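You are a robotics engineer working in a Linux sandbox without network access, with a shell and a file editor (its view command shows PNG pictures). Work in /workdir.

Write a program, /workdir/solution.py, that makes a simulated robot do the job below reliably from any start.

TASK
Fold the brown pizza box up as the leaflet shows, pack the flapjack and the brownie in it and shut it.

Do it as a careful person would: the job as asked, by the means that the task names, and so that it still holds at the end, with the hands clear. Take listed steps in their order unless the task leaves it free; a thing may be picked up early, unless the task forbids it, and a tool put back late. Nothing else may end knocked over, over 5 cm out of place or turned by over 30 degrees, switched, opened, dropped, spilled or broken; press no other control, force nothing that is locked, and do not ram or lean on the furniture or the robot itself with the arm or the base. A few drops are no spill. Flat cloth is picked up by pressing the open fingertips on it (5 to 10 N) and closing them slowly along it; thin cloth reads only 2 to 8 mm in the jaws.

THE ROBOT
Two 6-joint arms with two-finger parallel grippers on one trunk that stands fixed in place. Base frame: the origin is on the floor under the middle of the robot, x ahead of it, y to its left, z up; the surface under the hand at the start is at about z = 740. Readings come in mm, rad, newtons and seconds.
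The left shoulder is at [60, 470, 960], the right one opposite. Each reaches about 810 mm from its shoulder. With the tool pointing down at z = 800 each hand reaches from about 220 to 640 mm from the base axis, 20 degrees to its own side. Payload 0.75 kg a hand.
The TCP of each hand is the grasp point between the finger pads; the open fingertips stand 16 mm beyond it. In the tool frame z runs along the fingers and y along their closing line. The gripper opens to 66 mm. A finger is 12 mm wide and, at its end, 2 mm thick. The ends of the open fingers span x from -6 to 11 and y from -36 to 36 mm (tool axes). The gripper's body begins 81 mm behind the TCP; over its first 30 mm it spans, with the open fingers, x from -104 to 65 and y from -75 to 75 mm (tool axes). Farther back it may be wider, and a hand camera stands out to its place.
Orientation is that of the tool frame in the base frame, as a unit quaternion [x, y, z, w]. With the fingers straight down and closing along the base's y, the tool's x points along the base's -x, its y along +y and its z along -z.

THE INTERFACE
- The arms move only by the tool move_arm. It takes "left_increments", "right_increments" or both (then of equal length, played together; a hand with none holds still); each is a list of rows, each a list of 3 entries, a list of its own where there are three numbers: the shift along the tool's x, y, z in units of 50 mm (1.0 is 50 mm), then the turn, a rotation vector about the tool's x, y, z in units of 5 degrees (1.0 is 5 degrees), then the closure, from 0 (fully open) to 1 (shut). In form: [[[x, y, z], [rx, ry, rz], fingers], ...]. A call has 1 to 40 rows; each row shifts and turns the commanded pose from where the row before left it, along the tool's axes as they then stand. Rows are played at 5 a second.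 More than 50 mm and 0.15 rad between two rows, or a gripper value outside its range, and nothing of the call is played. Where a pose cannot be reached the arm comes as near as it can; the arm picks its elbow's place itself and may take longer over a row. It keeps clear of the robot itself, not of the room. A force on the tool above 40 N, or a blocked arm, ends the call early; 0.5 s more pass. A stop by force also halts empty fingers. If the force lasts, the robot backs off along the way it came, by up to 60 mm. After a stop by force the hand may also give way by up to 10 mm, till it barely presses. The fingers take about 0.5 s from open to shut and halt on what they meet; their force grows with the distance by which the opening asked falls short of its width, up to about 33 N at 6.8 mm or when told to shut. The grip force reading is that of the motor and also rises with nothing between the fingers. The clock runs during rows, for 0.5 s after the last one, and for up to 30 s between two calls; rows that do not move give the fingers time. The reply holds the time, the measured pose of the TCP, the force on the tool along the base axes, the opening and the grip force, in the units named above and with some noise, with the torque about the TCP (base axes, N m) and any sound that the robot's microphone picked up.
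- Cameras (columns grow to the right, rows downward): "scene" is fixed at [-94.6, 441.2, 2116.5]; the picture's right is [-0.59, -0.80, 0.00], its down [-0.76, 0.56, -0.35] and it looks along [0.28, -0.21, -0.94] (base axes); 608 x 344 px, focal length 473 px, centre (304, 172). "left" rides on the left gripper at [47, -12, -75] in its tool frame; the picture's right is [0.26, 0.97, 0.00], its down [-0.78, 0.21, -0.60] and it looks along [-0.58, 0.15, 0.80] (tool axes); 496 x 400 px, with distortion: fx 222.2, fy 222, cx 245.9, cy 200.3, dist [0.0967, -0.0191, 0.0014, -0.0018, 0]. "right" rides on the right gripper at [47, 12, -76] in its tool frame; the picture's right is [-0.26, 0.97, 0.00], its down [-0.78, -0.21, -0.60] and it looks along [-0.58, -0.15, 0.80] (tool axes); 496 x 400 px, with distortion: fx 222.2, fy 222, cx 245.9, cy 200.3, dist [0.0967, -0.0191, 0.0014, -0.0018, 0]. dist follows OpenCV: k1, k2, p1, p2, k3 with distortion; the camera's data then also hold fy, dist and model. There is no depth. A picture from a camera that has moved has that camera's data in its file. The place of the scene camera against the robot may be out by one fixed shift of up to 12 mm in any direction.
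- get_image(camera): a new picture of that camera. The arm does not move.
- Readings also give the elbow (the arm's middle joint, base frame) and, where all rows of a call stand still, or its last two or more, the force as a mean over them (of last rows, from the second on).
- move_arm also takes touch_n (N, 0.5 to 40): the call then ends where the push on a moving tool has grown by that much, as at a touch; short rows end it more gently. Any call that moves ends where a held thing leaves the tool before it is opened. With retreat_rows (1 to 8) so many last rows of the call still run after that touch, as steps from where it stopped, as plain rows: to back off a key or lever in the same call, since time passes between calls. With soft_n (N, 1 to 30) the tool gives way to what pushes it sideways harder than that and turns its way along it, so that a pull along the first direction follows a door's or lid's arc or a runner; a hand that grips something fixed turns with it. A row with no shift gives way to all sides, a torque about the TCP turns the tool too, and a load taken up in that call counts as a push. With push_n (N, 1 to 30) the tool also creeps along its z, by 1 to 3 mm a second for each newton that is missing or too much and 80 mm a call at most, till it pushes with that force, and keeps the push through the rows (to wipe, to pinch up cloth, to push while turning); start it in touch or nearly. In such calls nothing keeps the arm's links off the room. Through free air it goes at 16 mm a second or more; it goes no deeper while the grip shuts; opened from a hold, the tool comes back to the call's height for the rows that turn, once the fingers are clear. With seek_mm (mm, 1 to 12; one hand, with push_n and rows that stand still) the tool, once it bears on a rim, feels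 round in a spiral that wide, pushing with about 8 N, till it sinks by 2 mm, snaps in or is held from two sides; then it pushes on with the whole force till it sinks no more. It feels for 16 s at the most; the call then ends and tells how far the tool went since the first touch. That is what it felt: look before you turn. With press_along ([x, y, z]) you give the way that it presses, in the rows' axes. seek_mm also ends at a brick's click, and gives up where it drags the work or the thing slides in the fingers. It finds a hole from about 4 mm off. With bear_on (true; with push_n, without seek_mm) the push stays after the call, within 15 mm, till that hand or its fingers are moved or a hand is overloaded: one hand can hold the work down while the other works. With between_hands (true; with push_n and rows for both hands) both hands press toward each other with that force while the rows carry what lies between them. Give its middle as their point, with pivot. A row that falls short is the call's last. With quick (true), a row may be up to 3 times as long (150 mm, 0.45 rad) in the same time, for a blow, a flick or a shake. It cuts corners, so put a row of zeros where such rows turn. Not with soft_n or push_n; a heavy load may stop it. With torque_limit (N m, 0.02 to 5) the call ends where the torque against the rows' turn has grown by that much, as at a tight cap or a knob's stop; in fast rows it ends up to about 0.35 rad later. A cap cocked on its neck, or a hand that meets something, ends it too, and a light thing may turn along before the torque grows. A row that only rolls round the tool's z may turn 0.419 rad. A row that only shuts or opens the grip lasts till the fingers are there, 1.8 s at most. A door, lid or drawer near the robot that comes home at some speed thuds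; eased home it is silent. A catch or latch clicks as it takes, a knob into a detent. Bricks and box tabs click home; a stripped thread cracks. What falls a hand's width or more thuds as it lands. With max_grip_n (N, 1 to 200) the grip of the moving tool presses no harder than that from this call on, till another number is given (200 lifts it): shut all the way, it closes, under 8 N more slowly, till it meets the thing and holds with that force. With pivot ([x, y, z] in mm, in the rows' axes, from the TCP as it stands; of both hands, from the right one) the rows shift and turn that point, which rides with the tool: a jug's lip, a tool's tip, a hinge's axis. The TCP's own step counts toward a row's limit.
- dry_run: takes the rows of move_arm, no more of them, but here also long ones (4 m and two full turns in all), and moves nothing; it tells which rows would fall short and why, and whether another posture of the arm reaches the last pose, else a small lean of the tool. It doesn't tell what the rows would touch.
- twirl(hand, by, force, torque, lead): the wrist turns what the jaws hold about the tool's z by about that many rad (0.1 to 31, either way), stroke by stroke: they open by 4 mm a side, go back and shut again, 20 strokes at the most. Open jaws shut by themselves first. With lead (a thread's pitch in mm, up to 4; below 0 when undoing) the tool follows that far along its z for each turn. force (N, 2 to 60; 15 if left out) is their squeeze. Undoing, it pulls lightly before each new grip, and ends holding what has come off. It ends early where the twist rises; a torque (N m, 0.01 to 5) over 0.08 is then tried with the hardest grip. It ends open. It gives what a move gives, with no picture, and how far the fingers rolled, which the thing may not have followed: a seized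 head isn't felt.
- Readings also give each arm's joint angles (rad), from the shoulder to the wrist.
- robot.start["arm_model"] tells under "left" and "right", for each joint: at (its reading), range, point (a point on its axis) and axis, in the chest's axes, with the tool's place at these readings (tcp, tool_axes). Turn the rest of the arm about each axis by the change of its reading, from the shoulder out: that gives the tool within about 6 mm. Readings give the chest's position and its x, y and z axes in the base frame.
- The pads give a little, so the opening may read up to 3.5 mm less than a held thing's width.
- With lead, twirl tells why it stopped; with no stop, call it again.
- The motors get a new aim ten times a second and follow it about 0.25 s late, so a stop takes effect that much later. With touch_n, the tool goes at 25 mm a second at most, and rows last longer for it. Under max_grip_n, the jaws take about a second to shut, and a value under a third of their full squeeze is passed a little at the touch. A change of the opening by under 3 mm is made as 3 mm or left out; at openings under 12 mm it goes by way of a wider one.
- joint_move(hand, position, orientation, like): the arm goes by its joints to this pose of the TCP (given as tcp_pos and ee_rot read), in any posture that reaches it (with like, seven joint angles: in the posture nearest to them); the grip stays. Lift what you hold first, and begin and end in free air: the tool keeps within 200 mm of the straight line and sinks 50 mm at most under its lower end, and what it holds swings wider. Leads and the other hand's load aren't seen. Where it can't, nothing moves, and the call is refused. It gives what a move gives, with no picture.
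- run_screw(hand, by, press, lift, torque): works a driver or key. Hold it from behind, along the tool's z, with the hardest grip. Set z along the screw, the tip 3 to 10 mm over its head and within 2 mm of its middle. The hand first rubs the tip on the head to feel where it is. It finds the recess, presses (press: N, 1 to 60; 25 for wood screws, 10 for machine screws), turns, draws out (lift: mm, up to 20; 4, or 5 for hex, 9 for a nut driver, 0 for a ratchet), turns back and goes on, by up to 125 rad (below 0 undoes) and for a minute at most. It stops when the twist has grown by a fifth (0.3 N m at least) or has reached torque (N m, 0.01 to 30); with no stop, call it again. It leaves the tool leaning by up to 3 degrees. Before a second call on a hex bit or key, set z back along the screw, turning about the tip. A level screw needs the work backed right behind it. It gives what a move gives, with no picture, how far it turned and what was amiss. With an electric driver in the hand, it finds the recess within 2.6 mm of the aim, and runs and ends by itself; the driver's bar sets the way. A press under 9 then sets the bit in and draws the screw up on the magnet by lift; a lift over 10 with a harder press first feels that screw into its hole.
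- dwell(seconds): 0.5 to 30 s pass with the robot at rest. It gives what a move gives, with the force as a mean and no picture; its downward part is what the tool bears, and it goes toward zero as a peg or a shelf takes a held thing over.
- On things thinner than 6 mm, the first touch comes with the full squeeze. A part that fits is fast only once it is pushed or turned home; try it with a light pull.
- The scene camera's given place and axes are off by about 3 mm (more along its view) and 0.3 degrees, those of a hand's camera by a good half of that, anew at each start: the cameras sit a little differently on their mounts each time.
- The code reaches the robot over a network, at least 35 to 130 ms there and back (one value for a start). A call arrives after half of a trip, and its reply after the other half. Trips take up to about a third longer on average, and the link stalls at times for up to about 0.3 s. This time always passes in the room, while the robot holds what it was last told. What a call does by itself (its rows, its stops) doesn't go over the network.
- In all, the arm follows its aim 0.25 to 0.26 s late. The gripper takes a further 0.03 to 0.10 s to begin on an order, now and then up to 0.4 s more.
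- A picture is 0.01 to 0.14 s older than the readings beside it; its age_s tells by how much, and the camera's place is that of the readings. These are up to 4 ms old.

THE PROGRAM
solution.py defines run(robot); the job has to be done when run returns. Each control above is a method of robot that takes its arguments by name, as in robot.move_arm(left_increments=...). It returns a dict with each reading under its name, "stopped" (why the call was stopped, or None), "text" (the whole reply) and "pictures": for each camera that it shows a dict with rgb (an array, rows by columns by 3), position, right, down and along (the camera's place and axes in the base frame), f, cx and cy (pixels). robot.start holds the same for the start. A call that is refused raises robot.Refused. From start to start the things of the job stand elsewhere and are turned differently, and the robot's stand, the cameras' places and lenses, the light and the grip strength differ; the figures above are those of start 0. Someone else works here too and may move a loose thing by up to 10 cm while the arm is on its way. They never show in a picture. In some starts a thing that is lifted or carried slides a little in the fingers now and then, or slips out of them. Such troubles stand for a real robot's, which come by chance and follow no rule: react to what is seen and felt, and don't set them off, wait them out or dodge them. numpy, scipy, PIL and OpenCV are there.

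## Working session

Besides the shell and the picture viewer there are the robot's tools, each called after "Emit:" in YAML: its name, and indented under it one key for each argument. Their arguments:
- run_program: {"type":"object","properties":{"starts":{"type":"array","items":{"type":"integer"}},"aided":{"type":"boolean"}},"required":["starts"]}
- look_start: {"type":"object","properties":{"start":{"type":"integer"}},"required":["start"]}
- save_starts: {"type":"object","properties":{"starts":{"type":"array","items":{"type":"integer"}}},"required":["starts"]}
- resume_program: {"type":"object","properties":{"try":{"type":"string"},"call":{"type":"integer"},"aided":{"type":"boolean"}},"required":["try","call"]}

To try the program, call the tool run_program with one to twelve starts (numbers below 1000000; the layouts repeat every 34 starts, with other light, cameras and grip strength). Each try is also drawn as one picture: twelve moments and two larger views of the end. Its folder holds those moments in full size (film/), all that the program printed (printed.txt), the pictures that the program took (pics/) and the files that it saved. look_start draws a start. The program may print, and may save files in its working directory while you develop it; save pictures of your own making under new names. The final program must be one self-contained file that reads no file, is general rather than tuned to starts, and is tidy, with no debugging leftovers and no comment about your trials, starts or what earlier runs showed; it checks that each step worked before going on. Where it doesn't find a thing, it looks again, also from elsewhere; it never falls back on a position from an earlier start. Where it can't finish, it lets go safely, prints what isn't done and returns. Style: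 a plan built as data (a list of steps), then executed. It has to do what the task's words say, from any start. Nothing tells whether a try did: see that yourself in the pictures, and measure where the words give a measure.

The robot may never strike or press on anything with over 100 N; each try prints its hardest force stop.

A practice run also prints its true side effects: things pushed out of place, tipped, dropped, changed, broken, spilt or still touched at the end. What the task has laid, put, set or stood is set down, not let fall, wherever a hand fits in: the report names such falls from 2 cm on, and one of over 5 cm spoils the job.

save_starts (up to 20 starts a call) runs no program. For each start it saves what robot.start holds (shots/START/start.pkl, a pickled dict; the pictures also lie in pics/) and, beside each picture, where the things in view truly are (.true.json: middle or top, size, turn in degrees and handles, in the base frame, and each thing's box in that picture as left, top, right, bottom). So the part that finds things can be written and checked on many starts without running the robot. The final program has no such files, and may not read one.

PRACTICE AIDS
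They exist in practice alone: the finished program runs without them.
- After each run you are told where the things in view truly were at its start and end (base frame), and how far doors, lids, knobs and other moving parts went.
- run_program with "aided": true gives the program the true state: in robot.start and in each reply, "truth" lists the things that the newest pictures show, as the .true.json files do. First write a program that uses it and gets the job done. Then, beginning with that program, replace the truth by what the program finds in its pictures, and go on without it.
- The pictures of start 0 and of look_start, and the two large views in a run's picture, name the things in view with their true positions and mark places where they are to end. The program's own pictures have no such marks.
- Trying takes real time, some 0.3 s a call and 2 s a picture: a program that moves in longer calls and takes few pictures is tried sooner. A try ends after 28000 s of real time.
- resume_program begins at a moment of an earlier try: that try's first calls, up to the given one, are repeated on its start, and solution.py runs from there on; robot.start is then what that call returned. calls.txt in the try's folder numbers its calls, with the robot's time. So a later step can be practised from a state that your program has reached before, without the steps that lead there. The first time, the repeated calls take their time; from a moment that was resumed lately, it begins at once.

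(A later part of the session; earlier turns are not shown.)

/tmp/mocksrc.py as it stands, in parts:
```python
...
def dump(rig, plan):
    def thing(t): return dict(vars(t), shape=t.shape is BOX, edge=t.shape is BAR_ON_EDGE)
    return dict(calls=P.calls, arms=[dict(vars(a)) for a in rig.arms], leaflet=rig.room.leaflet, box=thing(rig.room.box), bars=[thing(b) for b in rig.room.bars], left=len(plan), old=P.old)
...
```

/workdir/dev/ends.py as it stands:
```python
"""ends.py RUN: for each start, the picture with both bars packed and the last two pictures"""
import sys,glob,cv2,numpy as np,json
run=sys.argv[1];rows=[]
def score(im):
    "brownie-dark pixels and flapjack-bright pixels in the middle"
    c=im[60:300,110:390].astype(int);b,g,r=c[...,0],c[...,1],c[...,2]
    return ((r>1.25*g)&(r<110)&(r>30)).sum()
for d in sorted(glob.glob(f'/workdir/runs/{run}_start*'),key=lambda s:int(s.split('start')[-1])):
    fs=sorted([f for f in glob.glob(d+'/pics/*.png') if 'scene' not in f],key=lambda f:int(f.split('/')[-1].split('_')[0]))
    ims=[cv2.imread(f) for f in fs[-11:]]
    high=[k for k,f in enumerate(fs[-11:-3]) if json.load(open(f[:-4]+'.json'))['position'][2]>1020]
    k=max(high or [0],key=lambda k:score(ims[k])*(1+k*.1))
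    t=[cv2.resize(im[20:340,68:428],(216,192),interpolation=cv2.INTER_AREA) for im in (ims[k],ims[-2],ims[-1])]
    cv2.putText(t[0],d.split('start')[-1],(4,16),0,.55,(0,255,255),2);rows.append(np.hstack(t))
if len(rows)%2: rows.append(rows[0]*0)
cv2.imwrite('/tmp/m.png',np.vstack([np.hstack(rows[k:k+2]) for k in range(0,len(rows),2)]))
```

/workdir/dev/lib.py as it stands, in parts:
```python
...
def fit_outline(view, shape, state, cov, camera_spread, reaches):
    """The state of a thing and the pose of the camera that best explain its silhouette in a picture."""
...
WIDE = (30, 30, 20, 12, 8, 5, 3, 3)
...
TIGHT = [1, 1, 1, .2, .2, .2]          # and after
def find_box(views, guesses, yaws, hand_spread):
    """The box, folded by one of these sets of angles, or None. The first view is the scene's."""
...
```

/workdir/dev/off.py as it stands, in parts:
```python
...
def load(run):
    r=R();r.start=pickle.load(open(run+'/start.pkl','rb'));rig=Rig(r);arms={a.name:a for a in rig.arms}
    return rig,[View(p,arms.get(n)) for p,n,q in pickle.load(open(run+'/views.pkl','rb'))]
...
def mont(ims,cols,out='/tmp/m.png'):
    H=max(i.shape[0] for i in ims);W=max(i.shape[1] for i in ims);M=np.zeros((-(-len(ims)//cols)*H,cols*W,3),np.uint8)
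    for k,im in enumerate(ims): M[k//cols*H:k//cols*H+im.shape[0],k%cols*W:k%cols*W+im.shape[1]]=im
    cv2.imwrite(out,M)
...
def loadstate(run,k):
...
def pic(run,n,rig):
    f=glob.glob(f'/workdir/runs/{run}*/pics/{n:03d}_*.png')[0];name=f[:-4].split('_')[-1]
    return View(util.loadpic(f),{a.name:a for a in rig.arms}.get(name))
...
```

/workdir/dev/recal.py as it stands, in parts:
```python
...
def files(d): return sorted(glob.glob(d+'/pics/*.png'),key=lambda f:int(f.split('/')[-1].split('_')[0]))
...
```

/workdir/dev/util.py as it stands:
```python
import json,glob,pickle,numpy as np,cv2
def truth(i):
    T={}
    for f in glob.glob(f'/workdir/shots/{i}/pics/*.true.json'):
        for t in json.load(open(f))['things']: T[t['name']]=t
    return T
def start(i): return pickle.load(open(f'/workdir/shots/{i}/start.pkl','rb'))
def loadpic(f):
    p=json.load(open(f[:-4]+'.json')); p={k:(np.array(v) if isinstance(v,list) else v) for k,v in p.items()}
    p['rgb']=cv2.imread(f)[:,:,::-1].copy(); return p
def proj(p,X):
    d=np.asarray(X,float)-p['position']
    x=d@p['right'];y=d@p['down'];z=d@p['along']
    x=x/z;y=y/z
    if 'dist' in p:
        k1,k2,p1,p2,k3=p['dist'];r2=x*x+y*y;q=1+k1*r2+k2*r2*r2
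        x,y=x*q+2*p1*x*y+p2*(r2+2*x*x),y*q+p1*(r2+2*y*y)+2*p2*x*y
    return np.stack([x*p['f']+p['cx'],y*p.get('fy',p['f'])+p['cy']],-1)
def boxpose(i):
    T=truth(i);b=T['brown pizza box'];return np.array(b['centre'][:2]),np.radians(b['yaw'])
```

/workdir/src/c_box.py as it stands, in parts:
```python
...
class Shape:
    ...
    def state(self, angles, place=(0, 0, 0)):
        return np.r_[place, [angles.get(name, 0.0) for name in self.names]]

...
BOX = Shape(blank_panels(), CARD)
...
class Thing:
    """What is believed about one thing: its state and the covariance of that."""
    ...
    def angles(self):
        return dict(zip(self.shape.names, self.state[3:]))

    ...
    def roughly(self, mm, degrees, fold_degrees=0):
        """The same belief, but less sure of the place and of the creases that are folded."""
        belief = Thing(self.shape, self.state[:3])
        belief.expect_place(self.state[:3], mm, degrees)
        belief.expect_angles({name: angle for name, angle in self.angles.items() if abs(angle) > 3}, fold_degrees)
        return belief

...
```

```bash
cd /workdir; python3 dev/ends.py 099; grep -n "def confirm" -A32 src/e_rig.py; grep -n "^class Shut" -A95 src/g_steps.py
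```

```text
224:    def confirm(self, arm, thing):
225-        """Correct a thing's place by what the hand's camera shows, till a picture needs no correction.
226-
227-        A view that has raised a doubt before, about a place where the thing was then found after all, is a poor one.
228-        """
229-        first = thing.state[:3].copy()
230-        for _ in range(3):
231-            belief, view = thing.roughly(4, 1.5, 6), self.look(arm)
232-            view = view.of_bar(thing, self.room.box) if isinstance(thing, Bar) else view
233-            fit = fit_outline(view, thing.shape, belief.state, belief.cov, TIGHT, NARROW)
234-            if fit.due < 20:
235-                return
236-            if fit.share < .45 or norm((fit.state[:3] - first)[:2]) > 16:
237-                break
238-            thing.expect_place(fit.state[:3], 2, 1)
239-            if norm(fit.state[:2] - belief.state[:2]) < 2.5:
240-                return
241-        thing.expect_place(first, 4, 2)
242-        doubt = np.r_[first, arm.q / 2]
243-        if all(norm(doubt - earlier) > 8 for earlier in self.doubts):
244-            self.doubts.append(doubt)
245-            raise Trouble('a thing is not where it was')
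246-
247-    def look_over(self, target, aside=(0, 0), height=340):
248-        """A view of the target from as nearly above it, or above a point beside it, as a hand can get."""
249-        options = []
250-        for arm in self.arms:
251-            q = self.viewpoints(arm, target, [height, height + 70], [0, 10, 20, 32, 45])
252-            off = norm((arm.forward(q) @ arm.camera)[:, :2, 3] - target[:2] - aside, axis=1)
253-            options += zip(off + norm(q - arm.goal, axis=1) / 3, itertools.repeat(arm), q)
254-        if not options:
255-            raise Trouble('no place to look from')
256-        _, arm, q = min(options, key=lambda option: option[0])
416:class Shut(Step):
417-    """One hand pushes the lid up and over; the other curls the flap in behind the front wall and presses it home."""
418-    title = 'shut the lid'
419-    order = ('take', 'raise', 'free', 'lower', 'catch', 'block', 'curl', 'tuck', 'press', 'off', 'leave')
420-    touched = LID
421-    course = [{'back wall': b, 'lid': a} for b, a in ((60, 10), (90, 24), (90, 45))] + [
422-        {'back wall': 89, 'lid': 92, 'flap': 87, 'right back ear': 90, 'left back ear': 90}]
423-    mishaps = [{'back wall': b, 'lid': a}
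424-               for b, a in ((27, 0), (46, 12), (48, 35), (55, 55), (85, 45), (85, 65), (88, 78))]
425-    stages = ((45, 8, 145, 60), (62, 11, 142, 58), (80, 14, 139, 55), (90, 23, 136, 50), (90, 36, 122, 47),
426-              (90, 50, 108, 50), (90, 62, 95, 55))     # back wall, lid, where on the lid to push, tilt of the fingers
427-    steadied = 114                     # till the lid has swung so far, the other hand holds the box
428-
429-    def parts(self, angles):
430-        return [(self.pushing(min(angles['back wall'], 88), angles['lid'], side, roll)
431-                 for side in range(-40, 41, 10) for roll in range(0, 360, 45)),
432-                (map(self.steadying, wall_grips(angles, (-35, -27, -20), (30, 38, 46, 54))), WALLS, 2),
433-                ((self.tucking(side, flip) for side in (-20, -10, 0, 10, 20) for flip in (1, -1)), LID)]
434-
435-    @staticmethod
436-    def steadying(grip):
437-        return Role({'take': [Way(grip @ shift(z=-90), 30), Way(grip, 30, rest=2), Way(grip, 0, (0, 0, -2), rest=3)],
438-                     'free': [Way(grip, 26, rest=2), Way(grip @ shift(z=-145), 26)]})
439-
440-    def pushing(self, back_wall, lid, side, roll):
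441-        def at(point, tilt, **more):
442-            return Way(point @ turn('x', -tilt) @ turn('y', side) @ pointing(-90, 0, roll), 0, **more)
443-
444-        stages = [(b, max(a, min(lid, 62)), along, tilt) for b, a, along, tilt in self.stages if b > back_wall]
445-        ways = [at(on_lid(*pose), tilt, pace=10) for *pose, tilt in stages]
446-        steadied = sum(b + a <= self.steadied for b, a, *_ in stages)
447-        return Role({
448-            'raise': [at(on_lid(back_wall, lid, stages[0][2], 45), stages[0][3])] + ways[:steadied],
449-            'lower': ways[steadied:],
450-            'block': [at(on_lid(90, 62, 80, 20), 55), at(shift(0, 125, 100), 50), at(shift(0, 125, 45), 35),
451-                      at(shift(0, 96, 45), 30, pace=10)],
452-            'leave': [at(shift(0, 125, 45), 30), at(shift(0, 135, HOVER + 20), 30)]}, cost=abs(side) / 8)
453-
454-    @staticmethod
455-    def tucking(side, flip):
456-        def at(short, tilt, gap, onward=0, down=0):
457-            upper = on_lid(90, 90 - short, 143.5)
458-            return Way(upper @ turn('z', 90) @ leaning(tilt, side, flip) @ shift(y=-flip * gap / 2), gap,
459-                       (0, onward, -down), pace=8)
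460-
461-        first = at(25, 18, 53, 0, 2)
462-        return Role({
463-            'catch': [Way(shift(0, -60, 75) @ first.pose, 53), Way(shift(0, -6, 22) @ first.pose, 53), first],
464-            'curl': [at(24, 27, 46, 2, 2), replace(at(22, 35, 39, 3, 3), rest=1)],
465-            'tuck': [at(16, 41, 39, 3, 3), at(12, 44, 39, 3, 3), at(12, 25, 50, 0, 3), at(11, 12, OPEN, 0, 3)],
466-            'press': [at(5, 10, OPEN, 0, 4), at(0, 10, OPEN, 0, 6)],
467-            'off': [at(3, 10, OPEN), replace(at(28, 10, OPEN), pace=20)]}, cost=abs(side) / 4)
468-
469-    def perform(self, rig, pusher, steadier, tucker):
470-        steadying = len(pusher.role.beats['raise']) > 1
471-        if steadying:
472-            steadier.come('take')
473-            steadier.play('take')
474-            check_pinch(steadier)
475-        pusher.come('raise', look=not steadying)
476-        if steadying:
477-            pusher.play('raise')
478-            rig.wait(4)
479-            steadier.play('free')
480-        pusher.play('lower')
481-        rig.room.box.expect_angles({'back wall': 90, 'lid': 62}, 5)
482-        tucker.come('catch')
483-        pusher.frame = tucker.frame
484-        tucker.play('catch')
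485-        pusher.play('block')
486-        for beat in ('curl', 'tuck', 'press'):
487-            tucker.play(beat, pusher)
488-            if tucker.lag[2] > 12 or tucker.arm.width > tucker.arm.gap + 8:
489-                raise Trouble('the flap did not go in')
490-        rig.wait(8)
491-        tucker.play('off')
492-        pusher.play('leave')
493-
494-    def done(self, rig):
495-        """Only a slanting view shows whether the lid is all the way down."""
496-        box = rig.room.box
497-        if box.angles['back wall'] + box.angles['lid'] > 160:
498-            box.expect_angles(self.course[-1], 3)
499-            inspect(rig, [{'lid': 88}], beside=260 * box.pose[:2, 1])
500-        return box.angles['back wall'] + box.angles['lid'] > 173
```

View /tmp/m.png

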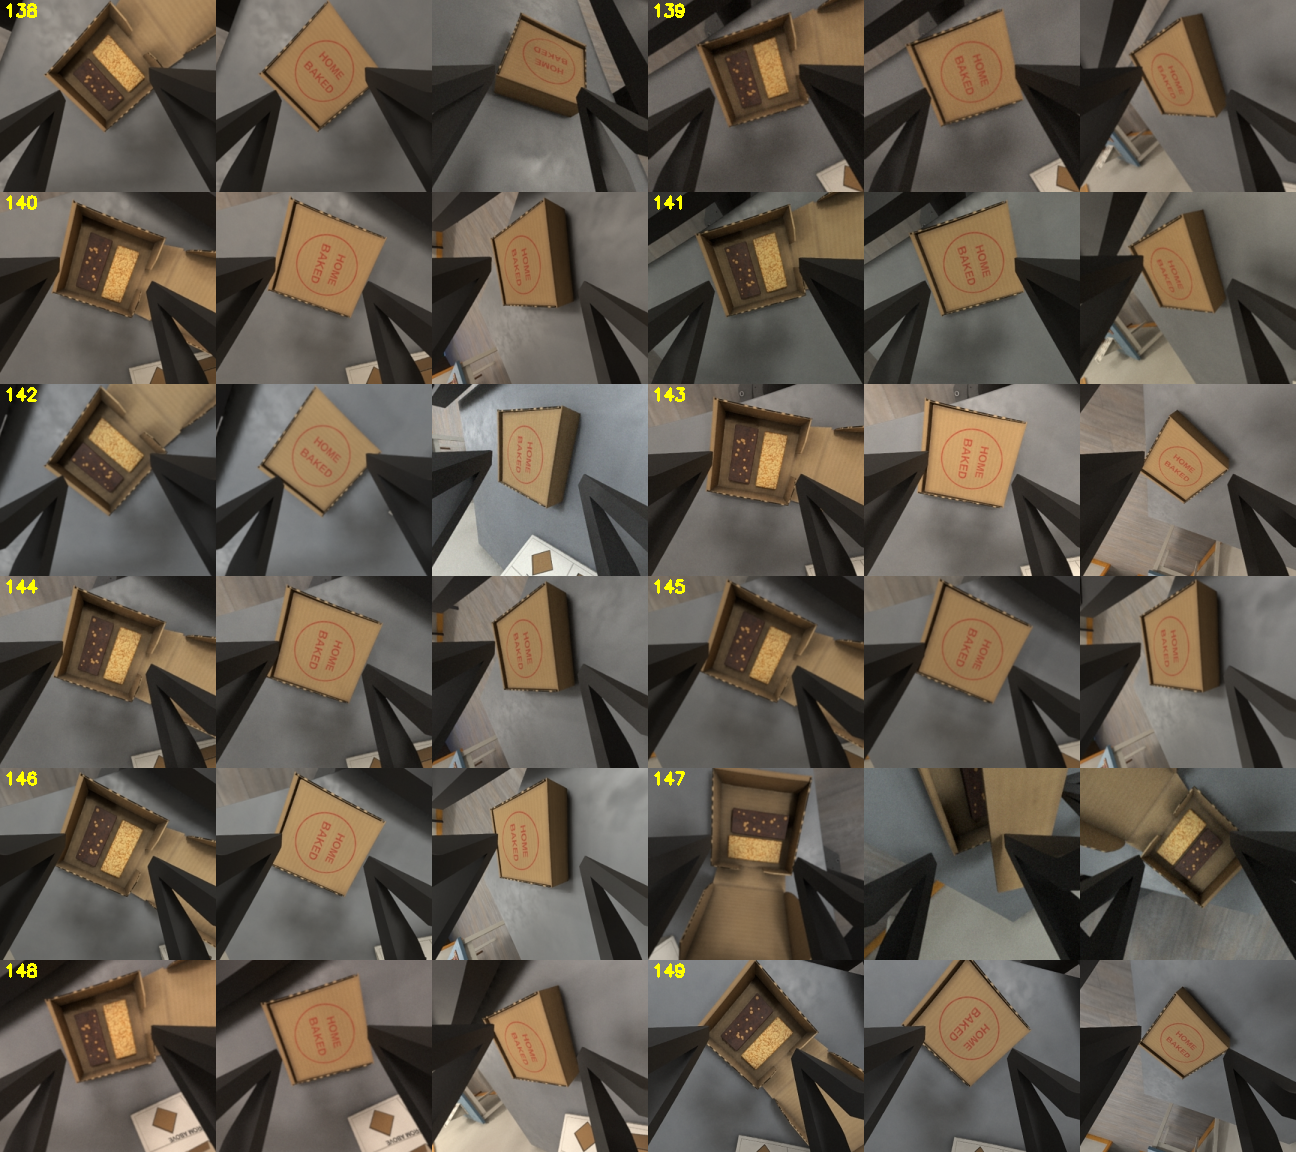

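View /workdir/runs/099_start147/film.png

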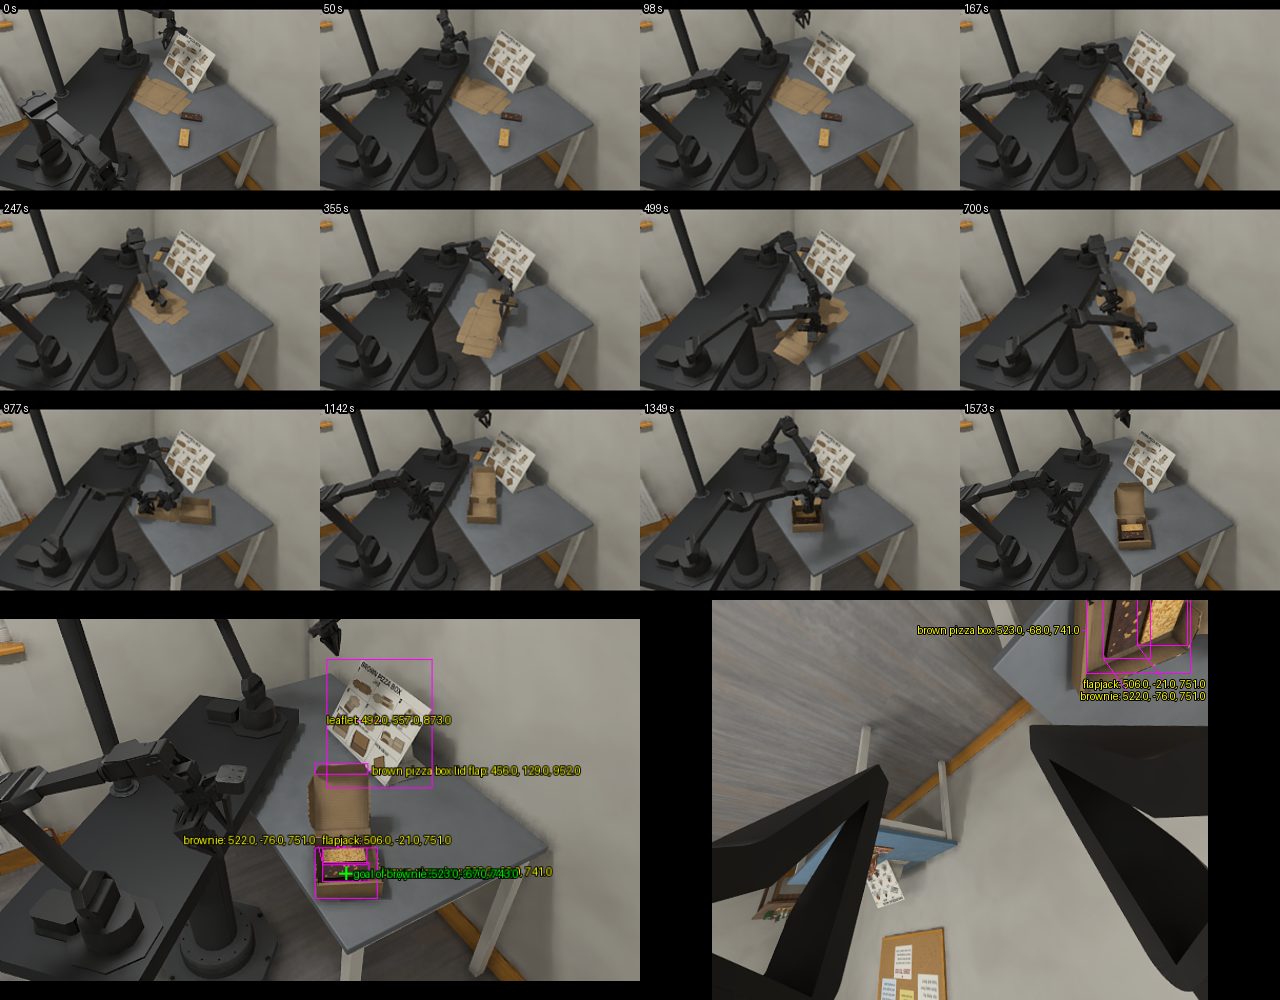

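```bash
cd /workdir && sed -n 440,545p runs/099_start147/calls.txt | cut -c1-110 | awk '{printf "%s | ", $0} NR%2==0{print ""}' | cut -c1-230; ls runs/099_start147/pics | grep png | tail -50 | tr '\n' ' '; cat dev/recal.py; cat dev/off.py
```

```text
440 1258.4 s move_arm | 441 1263.3 s move_arm | 
442 1263.4 s get_image | 443 1266.4 s move_arm | 
444 1274.3 s move_arm | 445 1281.9 s move_arm | 
446 1286.5 s dwell | 447 1289.4 s move_arm | 
448 1292.2 s move_arm | 449 1296.8 s move_arm | 
450 1297.0 s get_image | 451 1300.4 s move_arm | 
452 1305.4 s move_arm | 453 1308.7 s move_arm | 
454 1308.8 s get_image | 455 1312.0 s move_arm | 
456 1315.1 s move_arm | 457 1315.2 s get_image | 
458 1318.1 s move_arm | 459 1322.6 s move_arm | 
460 1322.8 s get_image | 461 1325.8 s move_arm | 
462 1328.9 s move_arm | 463 1334.5 s move_arm | 
464 1339.1 s dwell | 465 1342.0 s move_arm | 
466 1344.8 s move_arm | 467 1349.5 s move_arm | 
468 1349.6 s get_image | 469 1353.0 s move_arm | 
470 1356.5 s move_arm | 471 1360.0 s move_arm | 
472 1360.1 s get_image | 473 1363.5 s move_arm | 
474 1366.8 s move_arm | 475 1366.9 s get_image | 
476 1369.9 s move_arm | 477 1374.5 s move_arm | 
478 1374.6 s get_image | 479 1377.7 s move_arm | 
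480 1380.8 s move_arm | 481 1386.5 s move_arm | 
482 1391.2 s dwell | 483 1394.0 s move_arm | 
484 1396.8 s move_arm | 485 1401.5 s move_arm | 
486 1401.6 s get_image | 487 1402.9 s move_arm | 
488 1404.9 s move_arm | 489 1408.1 s move_arm | 
490 1411.2 s move_arm | 491 1415.5 s move_arm | 
492 1415.6 s get_image | 493 1419.8 s move_arm | 
494 1423.2 s move_arm | 495 1423.3 s get_image | 
496 1426.6 s move_arm | 497 1431.1 s move_arm | 
498 1431.2 s get_image | 499 1434.3 s move_arm | 
500 1438.1 s move_arm | 501 1443.6 s move_arm | 
502 1448.2 s dwell | 503 1451.0 s move_arm | 
504 1453.9 s move_arm | 505 1458.5 s move_arm | 
506 1458.6 s get_image | 507 1461.9 s move_arm | 
508 1465.8 s move_arm | 509 1470.7 s move_arm | 
510 1470.8 s get_image | 511 1475.7 s move_arm | 
512 1480.0 s move_arm | 513 1480.1 s get_image | 
514 1483.2 s move_arm | 515 1487.2 s move_arm | 
516 1492.8 s move_arm | 517 1497.5 s dwell | 
518 1500.3 s move_arm | 519 1503.1 s move_arm | 
520 1507.8 s move_arm | 521 1507.9 s get_image | 
522 1511.0 s move_arm | 523 1514.9 s move_arm | 
524 1519.8 s move_arm | 525 1519.9 s get_image | 
526 1524.8 s move_arm | 527 1529.1 s move_arm | 
528 1529.2 s get_image | 529 1532.3 s move_arm | 
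530 1536.2 s move_arm | 531 1541.6 s move_arm | 
532 1546.2 s dwell | 533 1549.0 s move_arm | 
534 1551.9 s move_arm | 535 1556.6 s move_arm | 
536 1556.7 s get_image | 537 1556.9 s get_image | 
538 1560.0 s move_arm | 539 1563.9 s move_arm | 
540 1568.6 s move_arm | 541 1568.7 s get_image | 
542 1573.4 s move_arm | 
344_left.png 347_right.png 348_right.png 354_left.png 367_left.png 370_left.png 376_right.png 389_left.png 392_left.png 398_right.png 401_right.png 407_left.png 408_left.png 420_left.png 423_left.png 431_left.png 434_right.png 437_left.png 447_left.png 450_left.png 452_left.png 463_left.png 466_left.png 471_left.png 472_left.png 474_left.png 486_left.png 489_left.png 492_right.png 501_right.png 505_left.png 508_left.png 511_right.png 520_right.png 524_left.png 527_left.png 530_right.png 538_right.png 544_left.png 548_left.png 551_right.png 559_right.png 563_left.png 566_right.png 575_right.png 579_right.png 582_right.png 590_right.png 591_right.png 595_right.png """recal.py RUNDIR START: rebuild the calibration of a final-build run from its pictures -> RUNDIR/rig.pkl"""
from off import *
def files(d): return sorted(glob.glob(d+'/pics/*.png'),key=lambda f:int(f.split('/')[-1].split('_')[0]))
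def view(f,rig): return View(util.loadpic(f),{a.name:a for a in rig.arms}.get(f[:-4].split('_')[-1]))
def recal(d,i):
    r=R();r.start=util.start(i);rig=Rig(r);fs=files(d);room=rig.room
    first=[view(f'{d}/pics/000_{n}.png',rig) for n in ('scene','left','right')]
    scene=view(fs[3],rig)
    room.box=find_box([scene]+first,[{}],np.arange(-180,180,6.),LOOSE)
    views=[view(f,rig) for f in fs[4:16]]
    print(calibrate(rig.arms,views,room.box));room.leaflet=find_leaflet(table_map([scene]+views))
    for n in TINTS:
        b=Bar(n);print(find_bar([scene]+views,room,b),b.state);room.bars.append(b)
    def thing(t): return dict(vars(t),shape=t.shape is BOX)
    pickle.dump(dict(calls=0,arms=[dict(vars(a)) for a in rig.arms],leaflet=room.leaflet,box=thing(room.box),bars=[thing(b) for b in room.bars],left=15,old={}),open(d+'/state0.pkl','wb'))
if __name__=='__main__': recal(sys.argv[1],int(sys.argv[2]))
"""offline helpers"""
import sys,time,pickle,glob,json;sys.path.insert(0,'/workdir/dev')
import util,flatfit
from lib import *
np.set_printoptions(precision=1,suppress=True,linewidth=200)
class R: pass
def true_place(i): return place_of(flatfit.true_box(list(util.truth(i%34).values())))
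def mkbars(places):
    bars=[Bar(k) for k in TINTS]
    for b,p in zip(bars,places): b.state[:3]=p;b.lost=False
    return bars
def oldbar(v,k):
    t=Bar(list(TINTS)[k]);vars(t).update({k:x for k,x in v.items() if k!='shape'});return t
def load(run):
    r=R();r.start=pickle.load(open(run+'/start.pkl','rb'));rig=Rig(r);arms={a.name:a for a in rig.arms}
    return rig,[View(p,arms.get(n)) for p,n,q in pickle.load(open(run+'/views.pkl','rb'))]
def overlay(view,shape,state,pose=None,s=1):
    pose=view.pose if pose is None else pose
    im=cv2.resize(view.rgb.astype(np.uint8)[:,:,::-1],None,fx=s,fy=s,interpolation=cv2.INTER_CUBIC)
    pts,owner,out,tg=match_outline(view,shape,state,pose,3)
    u=view.project(apply(shape.parts(state)[owner],pts[:,None])[:,0],pose)
    for p,t in zip(u,tg):
        ok=np.isfinite(t[0]) and norm(t-p)<1.3
        cv2.circle(im,(int((p[0]+.5)*s),int((p[1]+.5)*s)),1 if s>1 else 0,(0,255,0) if ok else (0,0,255),-1)
    return im
def mont(ims,cols,out='/tmp/m.png'):
    H=max(i.shape[0] for i in ims);W=max(i.shape[1] for i in ims);M=np.zeros((-(-len(ims)//cols)*H,cols*W,3),np.uint8)
    for k,im in enumerate(ims): M[k//cols*H:k//cols*H+im.shape[0],k%cols*W:k%cols*W+im.shape[1]]=im
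    cv2.imwrite(out,M)
def loadcal(run):
    rig,views=load(run);c,p=pickle.load(open(run+'/cal.pkl','rb'))
    for a,(o,cam,s) in zip(rig.arms,c): a.offset,a.camera,a.seat=o,cam,s
    rig.room.box=Thing(BOX,p);return rig,views
RUNS=sorted(r[:-8] for r in glob.glob('runs/04[56]_start*/cal.pkl'))
def loadroom(run):
    rig,views=loadcal(run);l,e,b,bars=pickle.load(open(run+'/room.pkl','rb'));rig.room.leaflet=l;rig.room.bars=mkbars(bars);return rig,views
def truthrig(i):
    r=R();r.start=util.start(i);rig=Rig(r);l,b,bars=pickle.load(open('/workdir/dev/rooms.pkl','rb'))[i]
    rig.room.leaflet=l;rig.room.box=Thing(BOX,b);rig.room.bars=mkbars(bars)
    for a in rig.arms: a.q=a.goal=rig.home(a);a.tip=a.forward(a.q)
    return rig
def loadstate(run,k):
    d=pickle.load(open(sorted(glob.glob(f'/workdir/runs/{run}*'),key=len)[0]+f'/state{k}.pkl','rb'))
    def thing(v):
        t=Thing(BOX if v['shape'] else BAR,(0,0,0));vars(t).update({k:x for k,x in v.items() if k!='shape'});return t
    rig=Rig.__new__(Rig);rig.heard,rig.arms,rig.doubts='',[],[]
    for v in d['arms']:
        a=Arm.__new__(Arm);a.balks=[];vars(a).update(v);rig.arms.append(a)
    rig.room=Room([a.shoulder for a in rig.arms]);rig.room.leaflet=d['leaflet'];rig.room.box=thing(d['box'])
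    bars=[oldbar(b,k) for k,b in enumerate(d['bars'])];rig.room.bars=bars[:d.get('loose',2)]
    return rig,make_plan(*([Bar('flapjack'),Bar('brownie')]+bars)[-2:])[-d['left']:]
def pic(run,n,rig):
    f=glob.glob(f'/workdir/runs/{run}*/pics/{n:03d}_*.png')[0];name=f[:-4].split('_')[-1]
    return View(util.loadpic(f),{a.name:a for a in rig.arms}.get(name))
def drawmap(rig,boxes=(),pts=(),s=.42):
    "top view: x up, y left"
    im=np.full((int(1000*s),int(1500*s),3),255,np.uint8)
    def px(p): p=np.atleast_2d(p);return np.round(np.c_[(900-p[:,1])*s,(950-p[:,0])*s]).astype(np.int32)
    def poly(T,P,c,fill=False):
        q=px(apply(T,with_column(np.array(P,float),0)))
        cv2.fillPoly(im,[q],c) if fill else cv2.polylines(im,[q],True,c,1)
    L=rig.room.leaflet;poly(L,[(-450,-650),(250,-650),(250,650),(-450,650)],(225,225,225),1);poly(L,[(0,-210),(190,-210),(190,210),(0,210)],(200,120,0),1)
    poly(np.eye(4),[(175,-900),(175,900)],(0,0,0))
    for a in rig.arms: cv2.circle(im,tuple(map(int,px(a.shoulder)[0])),int(600*s),(150,150,150),1)
    for p,c in pts:
        for q in px(p): cv2.circle(im,tuple(map(int,q)),1,c,-1)
    for k,(st,c) in enumerate(list(boxes)+[(rig.room.box.state,(0,90,160))]):
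        for part,pan in zip(BOX.parts(st),BOX.panels.values()): poly(part,pan.outline,c)
    for b in rig.room.bars: poly(b.pose,BAR.panels['bar'].outline,(0,0,200),1)
    return im
def mockstate(i,k):
    import shutil,os;os.makedirs('/workdir/runs/m',exist_ok=True);shutil.copy(f'/tmp/mock/{i}/state{k}.pkl','/workdir/runs/m/');r=loadstate('m',k);shutil.rmtree('/workdir/runs/m');return r
def picfile(run,call):
    d=sorted(glob.glob(f'/workdir/runs/{run}*'),key=len)[0];calls=[int(l.split()[0]) for l in open(d+'/calls.txt') if 'get_image' in l]
    files=sorted(glob.glob(d+'/pics/*.png'),key=lambda f:int(f.split('/')[-1].split('_')[0]))
    return files[-(len(calls)-calls.index(call))]
def picc(run,call,rig):
    f=picfile(run,call);return View(util.loadpic(f),{a.name:a for a in rig.arms}.get(f[:-4].split('_')[-1]))
```

```bash
cd /workdir && cat > /tmp/a.py <<'E'
from recal import *
fs=files('runs/099_start147')
fs=[f for f in fs if int(f.split('/')[-1][:3])>=486]
ims=[]
for f in fs:
    im=cv2.resize(cv2.imread(f),(298,240));cv2.putText(im,f.split('/')[-1][:-4],(3,15),0,.5,(0,255,255),1);ims.append(im)
mont(ims,5)
E
./py /tmp/a.py
```

```text
(no output)
```

View /tmp/m.png

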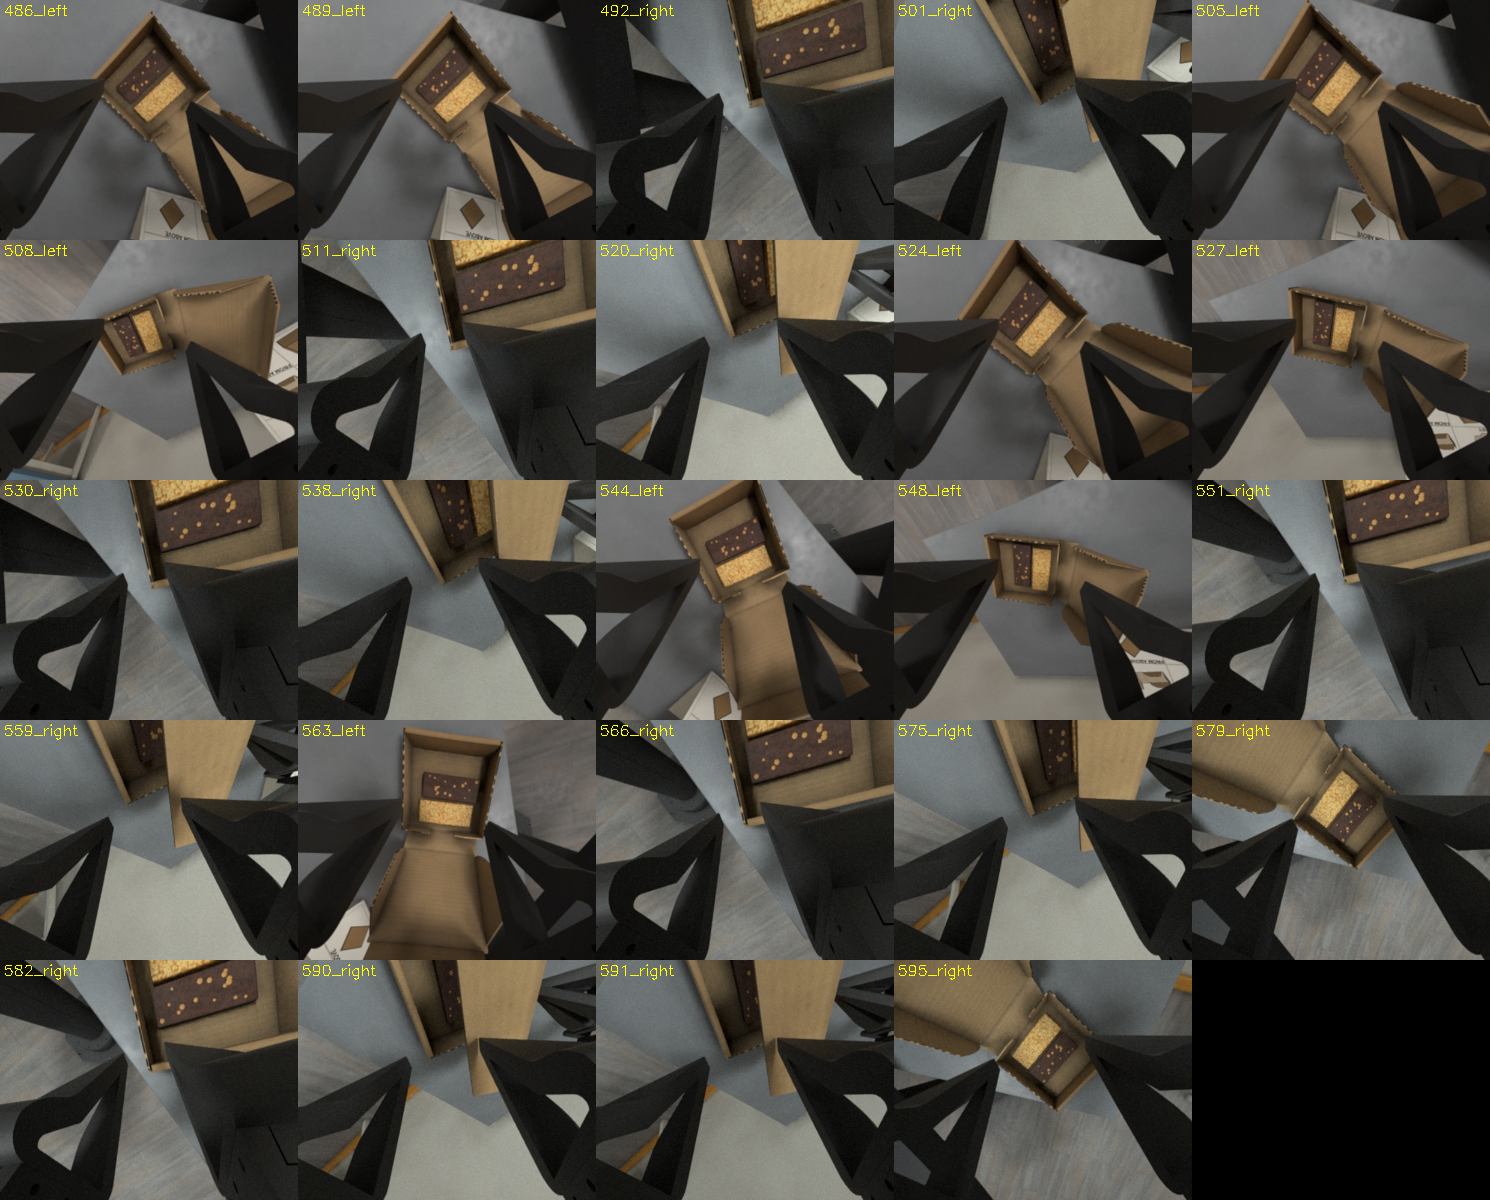

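Emit:
save_starts:
  starts: [147]

```text
shots/147: start.pkl, pics/000_scene.true.json, pics/000_right.true.json, pics/000_left.true.json
```

```bash
cd /workdir && sed -n 430,441p runs/099_start147/calls.txt; cat src/f_roles.py; grep -n "def on_lid" -A8 src/*.py; grep -n "def wall_grips" -A14 src/*.py; grep -n "def leaning" -A6 src/*.py;  grep -n "def pointing" -A6 src/*.py
```

```text
430 1235.7 s move_arm
431 1237.5 s move_arm
432 1239.3 s move_arm
433 1241.3 s move_arm
434 1244.7 s move_arm
435 1248.1 s move_arm
436 1248.2 s get_image
437 1251.5 s move_arm
438 1255.0 s move_arm
439 1255.1 s get_image
440 1258.4 s move_arm
441 1263.3 s move_arm


# ---------------------------------------------------------------- sharing a step out between the hands

ENOUGH = 25.0                          # room to spare beyond this counts no more
UP = np.array([0, 0, 1.])


@dataclass
class Role:
    """One manner in which a hand can do its part of a step: named beats, each a list of waypoints."""
    beats: dict                        # in the box's frame
    cost: float = 0
    pick: tuple = ()                   # poses in the base frame by which the hand first takes a bar


class Part:
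    """All roles for one part of a step in which the hand keeps clear of the box."""

    def __init__(self, roles, course, touched):
        roles = list(roles)
        ways = [list(itertools.chain(*role.beats.values())) for role in roles]
        poses = np.array([[way.pose for way in row] for row in ways])
        loads = np.array([[way.load for way in row] for row in ways], float)
        beats = [beat for beat, own in roles[0].beats.items() for _ in own]
        self.keys = [0]                # the waypoints at which it is checked that nothing is in the way
        for k in range(1, len(beats)):
            if beats[k] not in beats[k + 1:] or norm(to_vector(inv(poses[0, self.keys[-1]]) @ poses[0, k])) > 30:
                self.keys.append(k)
        self.beats = [beats[k] for k in self.keys]
        self.presses = (loads[0, self.keys, 2] < 0) & (poses[0, self.keys, 2, 3] < 15)
        balls = placed(poses[:, self.keys], np.array([hand_balls(ways[0][k].gap) for k in self.keys]))
        room = np.minimum(apart(balls, raised_balls(course, touched)).min((1, 2)) + (6 if touched else -3),
                          (balls @ [0, 0, 1, -1])[..., UPPER_HAND].min((1, 2)))
        poses[..., :3, 3] += loads / STIFFNESS
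        fit = room > 0
        self.roles = list(itertools.compress(roles, fit))
        self.poses, self.loads, self.balls = poses[fit], loads[fit], balls[fit]
        self.room, self.costs = np.minimum(2 * room[fit], ENOUGH), np.array([role.cost for role in self.roles])

    def fitness(self, arm, room, pose):
        """For each role, its key postures and how much the arm has to spare in it with the box at that pose."""
        poses = pose @ self.poses
        q, slack = arm.solve(poses)
        supported = room.support(apply(pose, self.balls[:, self.presses, 0, :3])).min(1, initial=np.inf) - 12
        levers = poses[..., :3, 3] - arm.shoulder
        swerve = GIVE[0] * abs(np.cross(levers, self.loads @ pose[:3, :3].T)[..., 2]).max(1) / 1000
        strength = 1 / (1 + (swerve / MOST_GIVE) ** 8)         # an arm is weak across the way that it reaches
        spare = np.min([slack.min(1), self.room, supported], 0)
        spare = np.minimum(spare, 4 + (spare - 4) * strength)
        spare[abs(np.diff(q, axis=1)).max((1, 2)) > 120] = -1
        able = spare > 0
        if able.any():
            near = room.clearance(placed(pose, self.balls[able].reshape(-1, 4))).reshape(able.sum(), -1)
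            spare[able] = np.minimum(spare[able], near.min(1))
        return q[:, self.keys], spare

    def moments(self, other, order):
        """Pairs of own and other keys: the one hand moves while the other stands where it last stopped."""
        own, theirs = ([order.index(beat) for beat in part.beats] for part in (self, other))
        return ([(i, np.searchsorted(theirs, t) - 1) for i, t in enumerate(own) if theirs[0] < t < theirs[-1]]
                + [(np.searchsorted(own, t) - 1, j) for j, t in enumerate(theirs) if own[0] < t < own[-1]])


@dataclass
class Cast:
    """Which arm takes the leading role, and the roles of the other arm."""
    spare: float
    arm: Arm
    roles: list


class Casting:
    """Finds the best cast of a step for any place of the box."""

    def __init__(self, rig, step, angles, now=True):
        self.rig = rig
        leading, *helping = step.parts(angles)
        course = [angles | change for change in step.course]
        self.lead = Part(leading, course, step.touched)
        self.helps = [Part(roles, course[:min(stages, default=None)], touched) for roles, touched, *stages in helping]
        self.moments = [self.lead.moments(part, step.order) for part in self.helps]
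        self.between = [np.min([[apart(part.balls[:, j], balls[i]).min(1) for balls in self.lead.balls]
                                for i, j in moments], 0) - 10 for part, moments in zip(self.helps, self.moments)]
        low = self.lead.balls.reshape(-1, 4)
        self.floor = np.vstack([low[low[:, 2] - low[:, 3] < BAR.thickness + 4], floor_balls(course)])
        self.raised = thinned(raised_balls(course), 16)
        picks = np.array([role.pick * now for role in self.lead.roles]).reshape(len(self.lead.roles), -1, 4, 4)
        self.picking = placed(picks, hand_balls(OPEN)).reshape(len(picks), -1, 4)
        room = rig.room.clearance(self.picking).min(1, initial=ENOUGH)
        self.reach = {arm: np.minimum(arm.solve(picks)[1].min(1, initial=ENOUGH), room) for arm in rig.arms}

    def best(self, place):
        pose, room, best = on_table(*place), self.rig.room, Cast(0, None, [])
        for arm in self.rig.arms:
            q, spare = self.lead.fitness(arm, room, pose)
            spare = np.minimum(spare, self.reach[arm]) - self.lead.costs
            if spare.max() <= best.spare:
                continue
            helps = [part.fitness(self.rig.other(arm), room, pose) for part in self.helps]
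            for k in np.argsort(-spare)[:8]:
                if spare[k] <= best.spare:
                    break
                chosen = [self.partner(n, arm, k, q[k], *fit, best.spare) for n, fit in enumerate(helps)]
                picking = 2 * apart(self.picking[k], placed(pose, self.raised)).min(initial=ENOUGH)
                total = min([spare[k], picking] + [score for score, _ in chosen])
                if total > best.spare:
                    best = Cast(total, arm, [self.lead.roles[k]] + [role for _, role in chosen])
        return best

    def partner(self, n, arm, k, lead_q, q, spare, least):
        """The role for a helping part that goes best with the leading role k, and its score."""
        part, other, best = self.helps[n], self.rig.other(arm), (least, None)
        own, theirs = np.array(self.moments[n]).T
        bound = np.minimum(spare, self.between[n][k]) - part.costs
        tries = [j for j in np.argsort(-bound)[:12] if bound[j] > least]
        if tries:
            lead = arm.balls(lead_q[own], OPEN)
            for j, balls in zip(tries, other.balls(q[tries][:, theirs], 0)):
                if bound[j] > best[0]:
                    near = min(min(apart(a[ARM], b).min(), apart(b[ARM], a).min()) for a, b in zip(lead, balls))
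                    best = max(best, (min(bound[j], near - 15), part.roles[j]), key=lambda pair: pair[0])
        return best


def raised_balls(course, without=()):
    """Balls along the panels that stand up at some time, in the box's frame."""
    balls = np.vstack([BOX.balls(BOX.state(angles), without) for angles in course]) - [0, 0, TABLE, 0]
    return np.vstack([balls[balls[:, 2] > 12], [0, 0, -1e3, 0]])


def floor_balls(course):
    """Balls along the panels that come as low as a bar's top at some time, in the box's frame."""
    balls = np.vstack([BOX.balls(BOX.state(angles)) for angles in course]) - [0, 0, TABLE, 0]
    return balls[balls[:, 2] < BAR.thickness + 8]


class Hand:
    """An arm at work in a role."""

    def __init__(self, rig, arm, role):
        self.rig, self.arm, self.role = rig, arm, role
        self.frame = rig.room.box.pose

    def come(self, beat, look=True):
        """Go to where the beat begins and take a fresh look at the box from there."""
        box, first = self.rig.room.box, self.role.beats[beat][0]
        self.rig.travel_to(self.arm, box.pose @ first.pose, first.gap)
        if look:
            self.rig.confirm(self.arm, box)
        self.frame = box.pose

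    def play(self, beat, braced_by=None):
        self.follow(self.role.beats[beat], braced_by)

    def follow(self, ways, braced_by=None):
        """A hand that holds the box meanwhile leans against the push."""
        aims = {hand.arm: [] for hand in (self, braced_by) if hand}
        for way in ways:
            own = self.arm.aims([way.within(self.frame)])
            aims[self.arm] += own
            if braced_by:
                holder, against = braced_by.arm, -.7 * self.arm.load[:2]
                aims[holder] += holder.brace(np.r_[against / max(1, norm(against) / 12), holder.load[2]], len(own))
        self.rig.play(aims)

    @property
    def lag(self):
        """From where the fingers were meant to be to where they are, in the box's axes."""
        return self.frame[:3, :3].T @ (self.arm.tip - self.arm.forward(self.arm.goal))[:3, 3]

    def feel(self, beat, direction, braced_by=None):
        """Play a beat that ends against something, and shift the role to where that was met."""
        self.play(beat, braced_by)
        off = self.lag @ direction
        self.frame = self.frame @ shift(*off * direction)
        return off

    def hold_down(self, force, look=True):
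        """Press on the box till the arm's own reading shows about that force."""
        self.come('hold', look)
        self.feel('hold', UP)
        way = self.role.beats['hold'][-1]
        for _ in range(3):
            missing = force - self.arm.force[2]
            if abs(missing) > 2:
                way = replace(way, load=way.load - .7 * missing * UP, rest=2)
                self.follow([way])
src/g_steps.py:409:def on_lid(back_wall, lid, along, off=0.0):
src/g_steps.py-410-    """The point so far along the lid from its crease and so far off its outer face."""
src/g_steps.py-411-    pose = (shift(0, 91.5, CARD / 2) @ turn('x', back_wall) @ shift(y=57) @ turn('x', lid)
src/g_steps.py-412-            @ shift(0, along, -CARD / 2 - off))
src/g_steps.py-413-    return shift(*pose[:3, 3])
src/g_steps.py-414-
src/g_steps.py-415-
src/g_steps.py-416-class Shut(Step):
src/g_steps.py-417-    """One hand pushes the lid up and over; the other curls the flap in behind the front wall and presses it home."""
src/g_steps.py:60:def wall_grips(angles, places, tilts):
src/g_steps.py-61-    """Poses astride the side walls that stand."""
src/g_steps.py-62-    for (wall, side), v, tilt, flip in itertools.product(standing_walls(angles), places, tilts, (1, -1)):
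src/g_steps.py-63-        yield pinch(angles, wall, side, 86.5 + 32 + abs(tilt) / 8, v, tilt, flip)
src/g_steps.py-64-
src/g_steps.py-65-
src/g_steps.py-66-def taking(pose, gap=44):
src/g_steps.py-67-    return [Way(shift(z=65) @ pose, gap), Way(pose, gap, rest=1), Way(pose, 0, rest=3)]
src/g_steps.py-68-
src/g_steps.py-69-
src/g_steps.py-70-def leaving(pose, gap=30):
src/g_steps.py-71-    return [Way(pose, gap, rest=2), Way(shift(z=65) @ pose, gap)]
src/g_steps.py-72-
src/g_steps.py-73-
src/g_steps.py-74-def check_pinch(hand):
src/g_steps.py:17:def leaning(lean, side, flip):
src/g_steps.py-18-    """Fingers down, leaning toward x and toward y; the jaws close along x."""
src/g_steps.py-19-    return turn('y', -lean) @ turn('x', side) @ pointing(0, 0, 90 * flip)
src/g_steps.py-20-
src/g_steps.py-21-
src/g_steps.py-22-def rear_tip(hand, gap):
src/g_steps.py-23-    """The lowest corner of the rear finger of a leaning hand, in the hand's own frame."""
src/a_geometry.py:117:def pointing(azimuth, tilt, roll=0.0):
src/a_geometry.py-118-    """Fingers lean toward the azimuth, away from straight down; at roll 0 the jaws close across that way."""
src/a_geometry.py-119-    return turn('z', azimuth) @ turn('y', 180 - tilt) @ turn('z', roll)
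```

```bash
cd /workdir && ./py dev/recal.py runs/099_start147 147 && cat > /tmp/a.py <<'E'
from recal import *
rig,plan=loadstate('099_start147',0)
d='runs/099_start147'
shut={k:90 for k in rig.room.box.angles}
ang=shut|{'wall top':80,'inner wall':99,'back wall':27,'lid':0,'flap':52,'right wing':94,'left wing':94}
print(list(ang))
box=None
for n in (486,505,524,544,563,579,595):
    v=pic('099_start147',n,rig)
    best=None
    for g in ({},{'back wall':42,'lid':15}):
        b=find_box([v],[ang|g],np.arange(-30,40,6.),TIGHT)
        if b:
            bel=b.roughly(5,2,10);fit=fit_outline(v,BOX,bel.state,bel.cov,TIGHT,WIDE[2:])
            if best is None or fit.share>best.share: best=fit
    if best:
        t=Thing(BOX,(0,0,0));t.state=best.state;print(n,best.state[:3],round(best.share,2),{k:round(t.angles[k]) for k in('back wall','lid','flap')})
        if n==486:
            s=pickle.load(open(d+'/state0.pkl','rb'));s['box']['state']=best.state;s['box']['cov']=best.cov;s['bars']=[];s['left']=1;s['calls']=439
            pickle.dump(s,open(d+'/state14.pkl','wb'))
E
./py /tmp/a.py; grep -n "^class Thing" -A40 src/c_box.py | head -70
```

```text
True
True [579.9 -70.3   6.8   0. ]
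True [589.9 107.5 -88.5   0. ]
['base', 'front wall', 'wall top', 'inner wall', 'back wall', 'lid', 'flap', 'right wall', 'right wing', 'right back ear', 'right front ear', 'left wall', 'left wing', 'left back ear', 'left front ear']
111:class Thing:
112-    """What is believed about one thing: its state and the covariance of that."""
113-
114-    def __init__(self, shape, place):
115-        self.shape, self.state = shape, shape.state({}, place)
116-        self.cov = np.eye(len(self.state)) * 1e-6
117-
118-    @property
119-    def pose(self):
120-        return on_table(*self.state[:3])
121-
122-    @property
123-    def angles(self):
124-        return dict(zip(self.shape.names, self.state[3:]))
125-
126-    def expect(self, index, value, spread):
127-        self.state[index] = value
128-        self.cov[index], self.cov[:, index] = 0, 0
129-        self.cov[index, index] = np.square(spread)
130-
131-    def expect_place(self, place, mm, degrees):
132-        self.expect([0, 1, 2], place, [mm, mm, degrees])
133-
134-    def expect_angles(self, angles, spread):
135-        for name, angle in angles.items():
136-            self.expect(3 + self.shape.names.index(name), angle, spread)
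137-
138-    def roughly(self, mm, degrees, fold_degrees=0):
139-        """The same belief, but less sure of the place and of the creases that are folded."""
140-        belief = Thing(self.shape, self.state[:3])
141-        belief.expect_place(self.state[:3], mm, degrees)
142-        belief.expect_angles({name: angle for name, angle in self.angles.items() if abs(angle) > 3}, fold_degrees)
143-        return belief
144-
145-    def balls(self):
146-        return self.shape.balls(self.state)
147-
148-
149-class Bar(Thing):
150-    def __init__(self, name):
151-        super().__init__(BAR, (400, 0, 0))
```

```bash
cd /workdir && sed -i "s/ang=shut|{/ang=shut|{'base':0,/" /tmp/a.py && ./py /tmp/a.py
```

```text
['base', 'front wall', 'wall top', 'inner wall', 'back wall', 'lid', 'flap', 'right wall', 'right wing', 'right back ear', 'right front ear', 'left wall', 'left wing', 'left back ear', 'left front ear']
486 [405.1  96.5  13. ] 0.95 {'back wall': 28, 'lid': 0, 'flap': 52}
505 [434.3  64.2  20.9] 0.89 {'back wall': 37, 'lid': 24, 'flap': 52}
524 [446.6  40.1  19.1] 0.91 {'back wall': 40, 'lid': 18, 'flap': 52}
563 [493.5 -22.8  23.2] 0.95 {'back wall': 39, 'lid': 21, 'flap': 53}
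579 [502.7 -41.3  21.2] 0.99 {'back wall': 39, 'lid': 23, 'flap': 52}
595 [512.8 -66.2  18.8] 0.98 {'back wall': 40, 'lid': 23, 'flap': 52}
```

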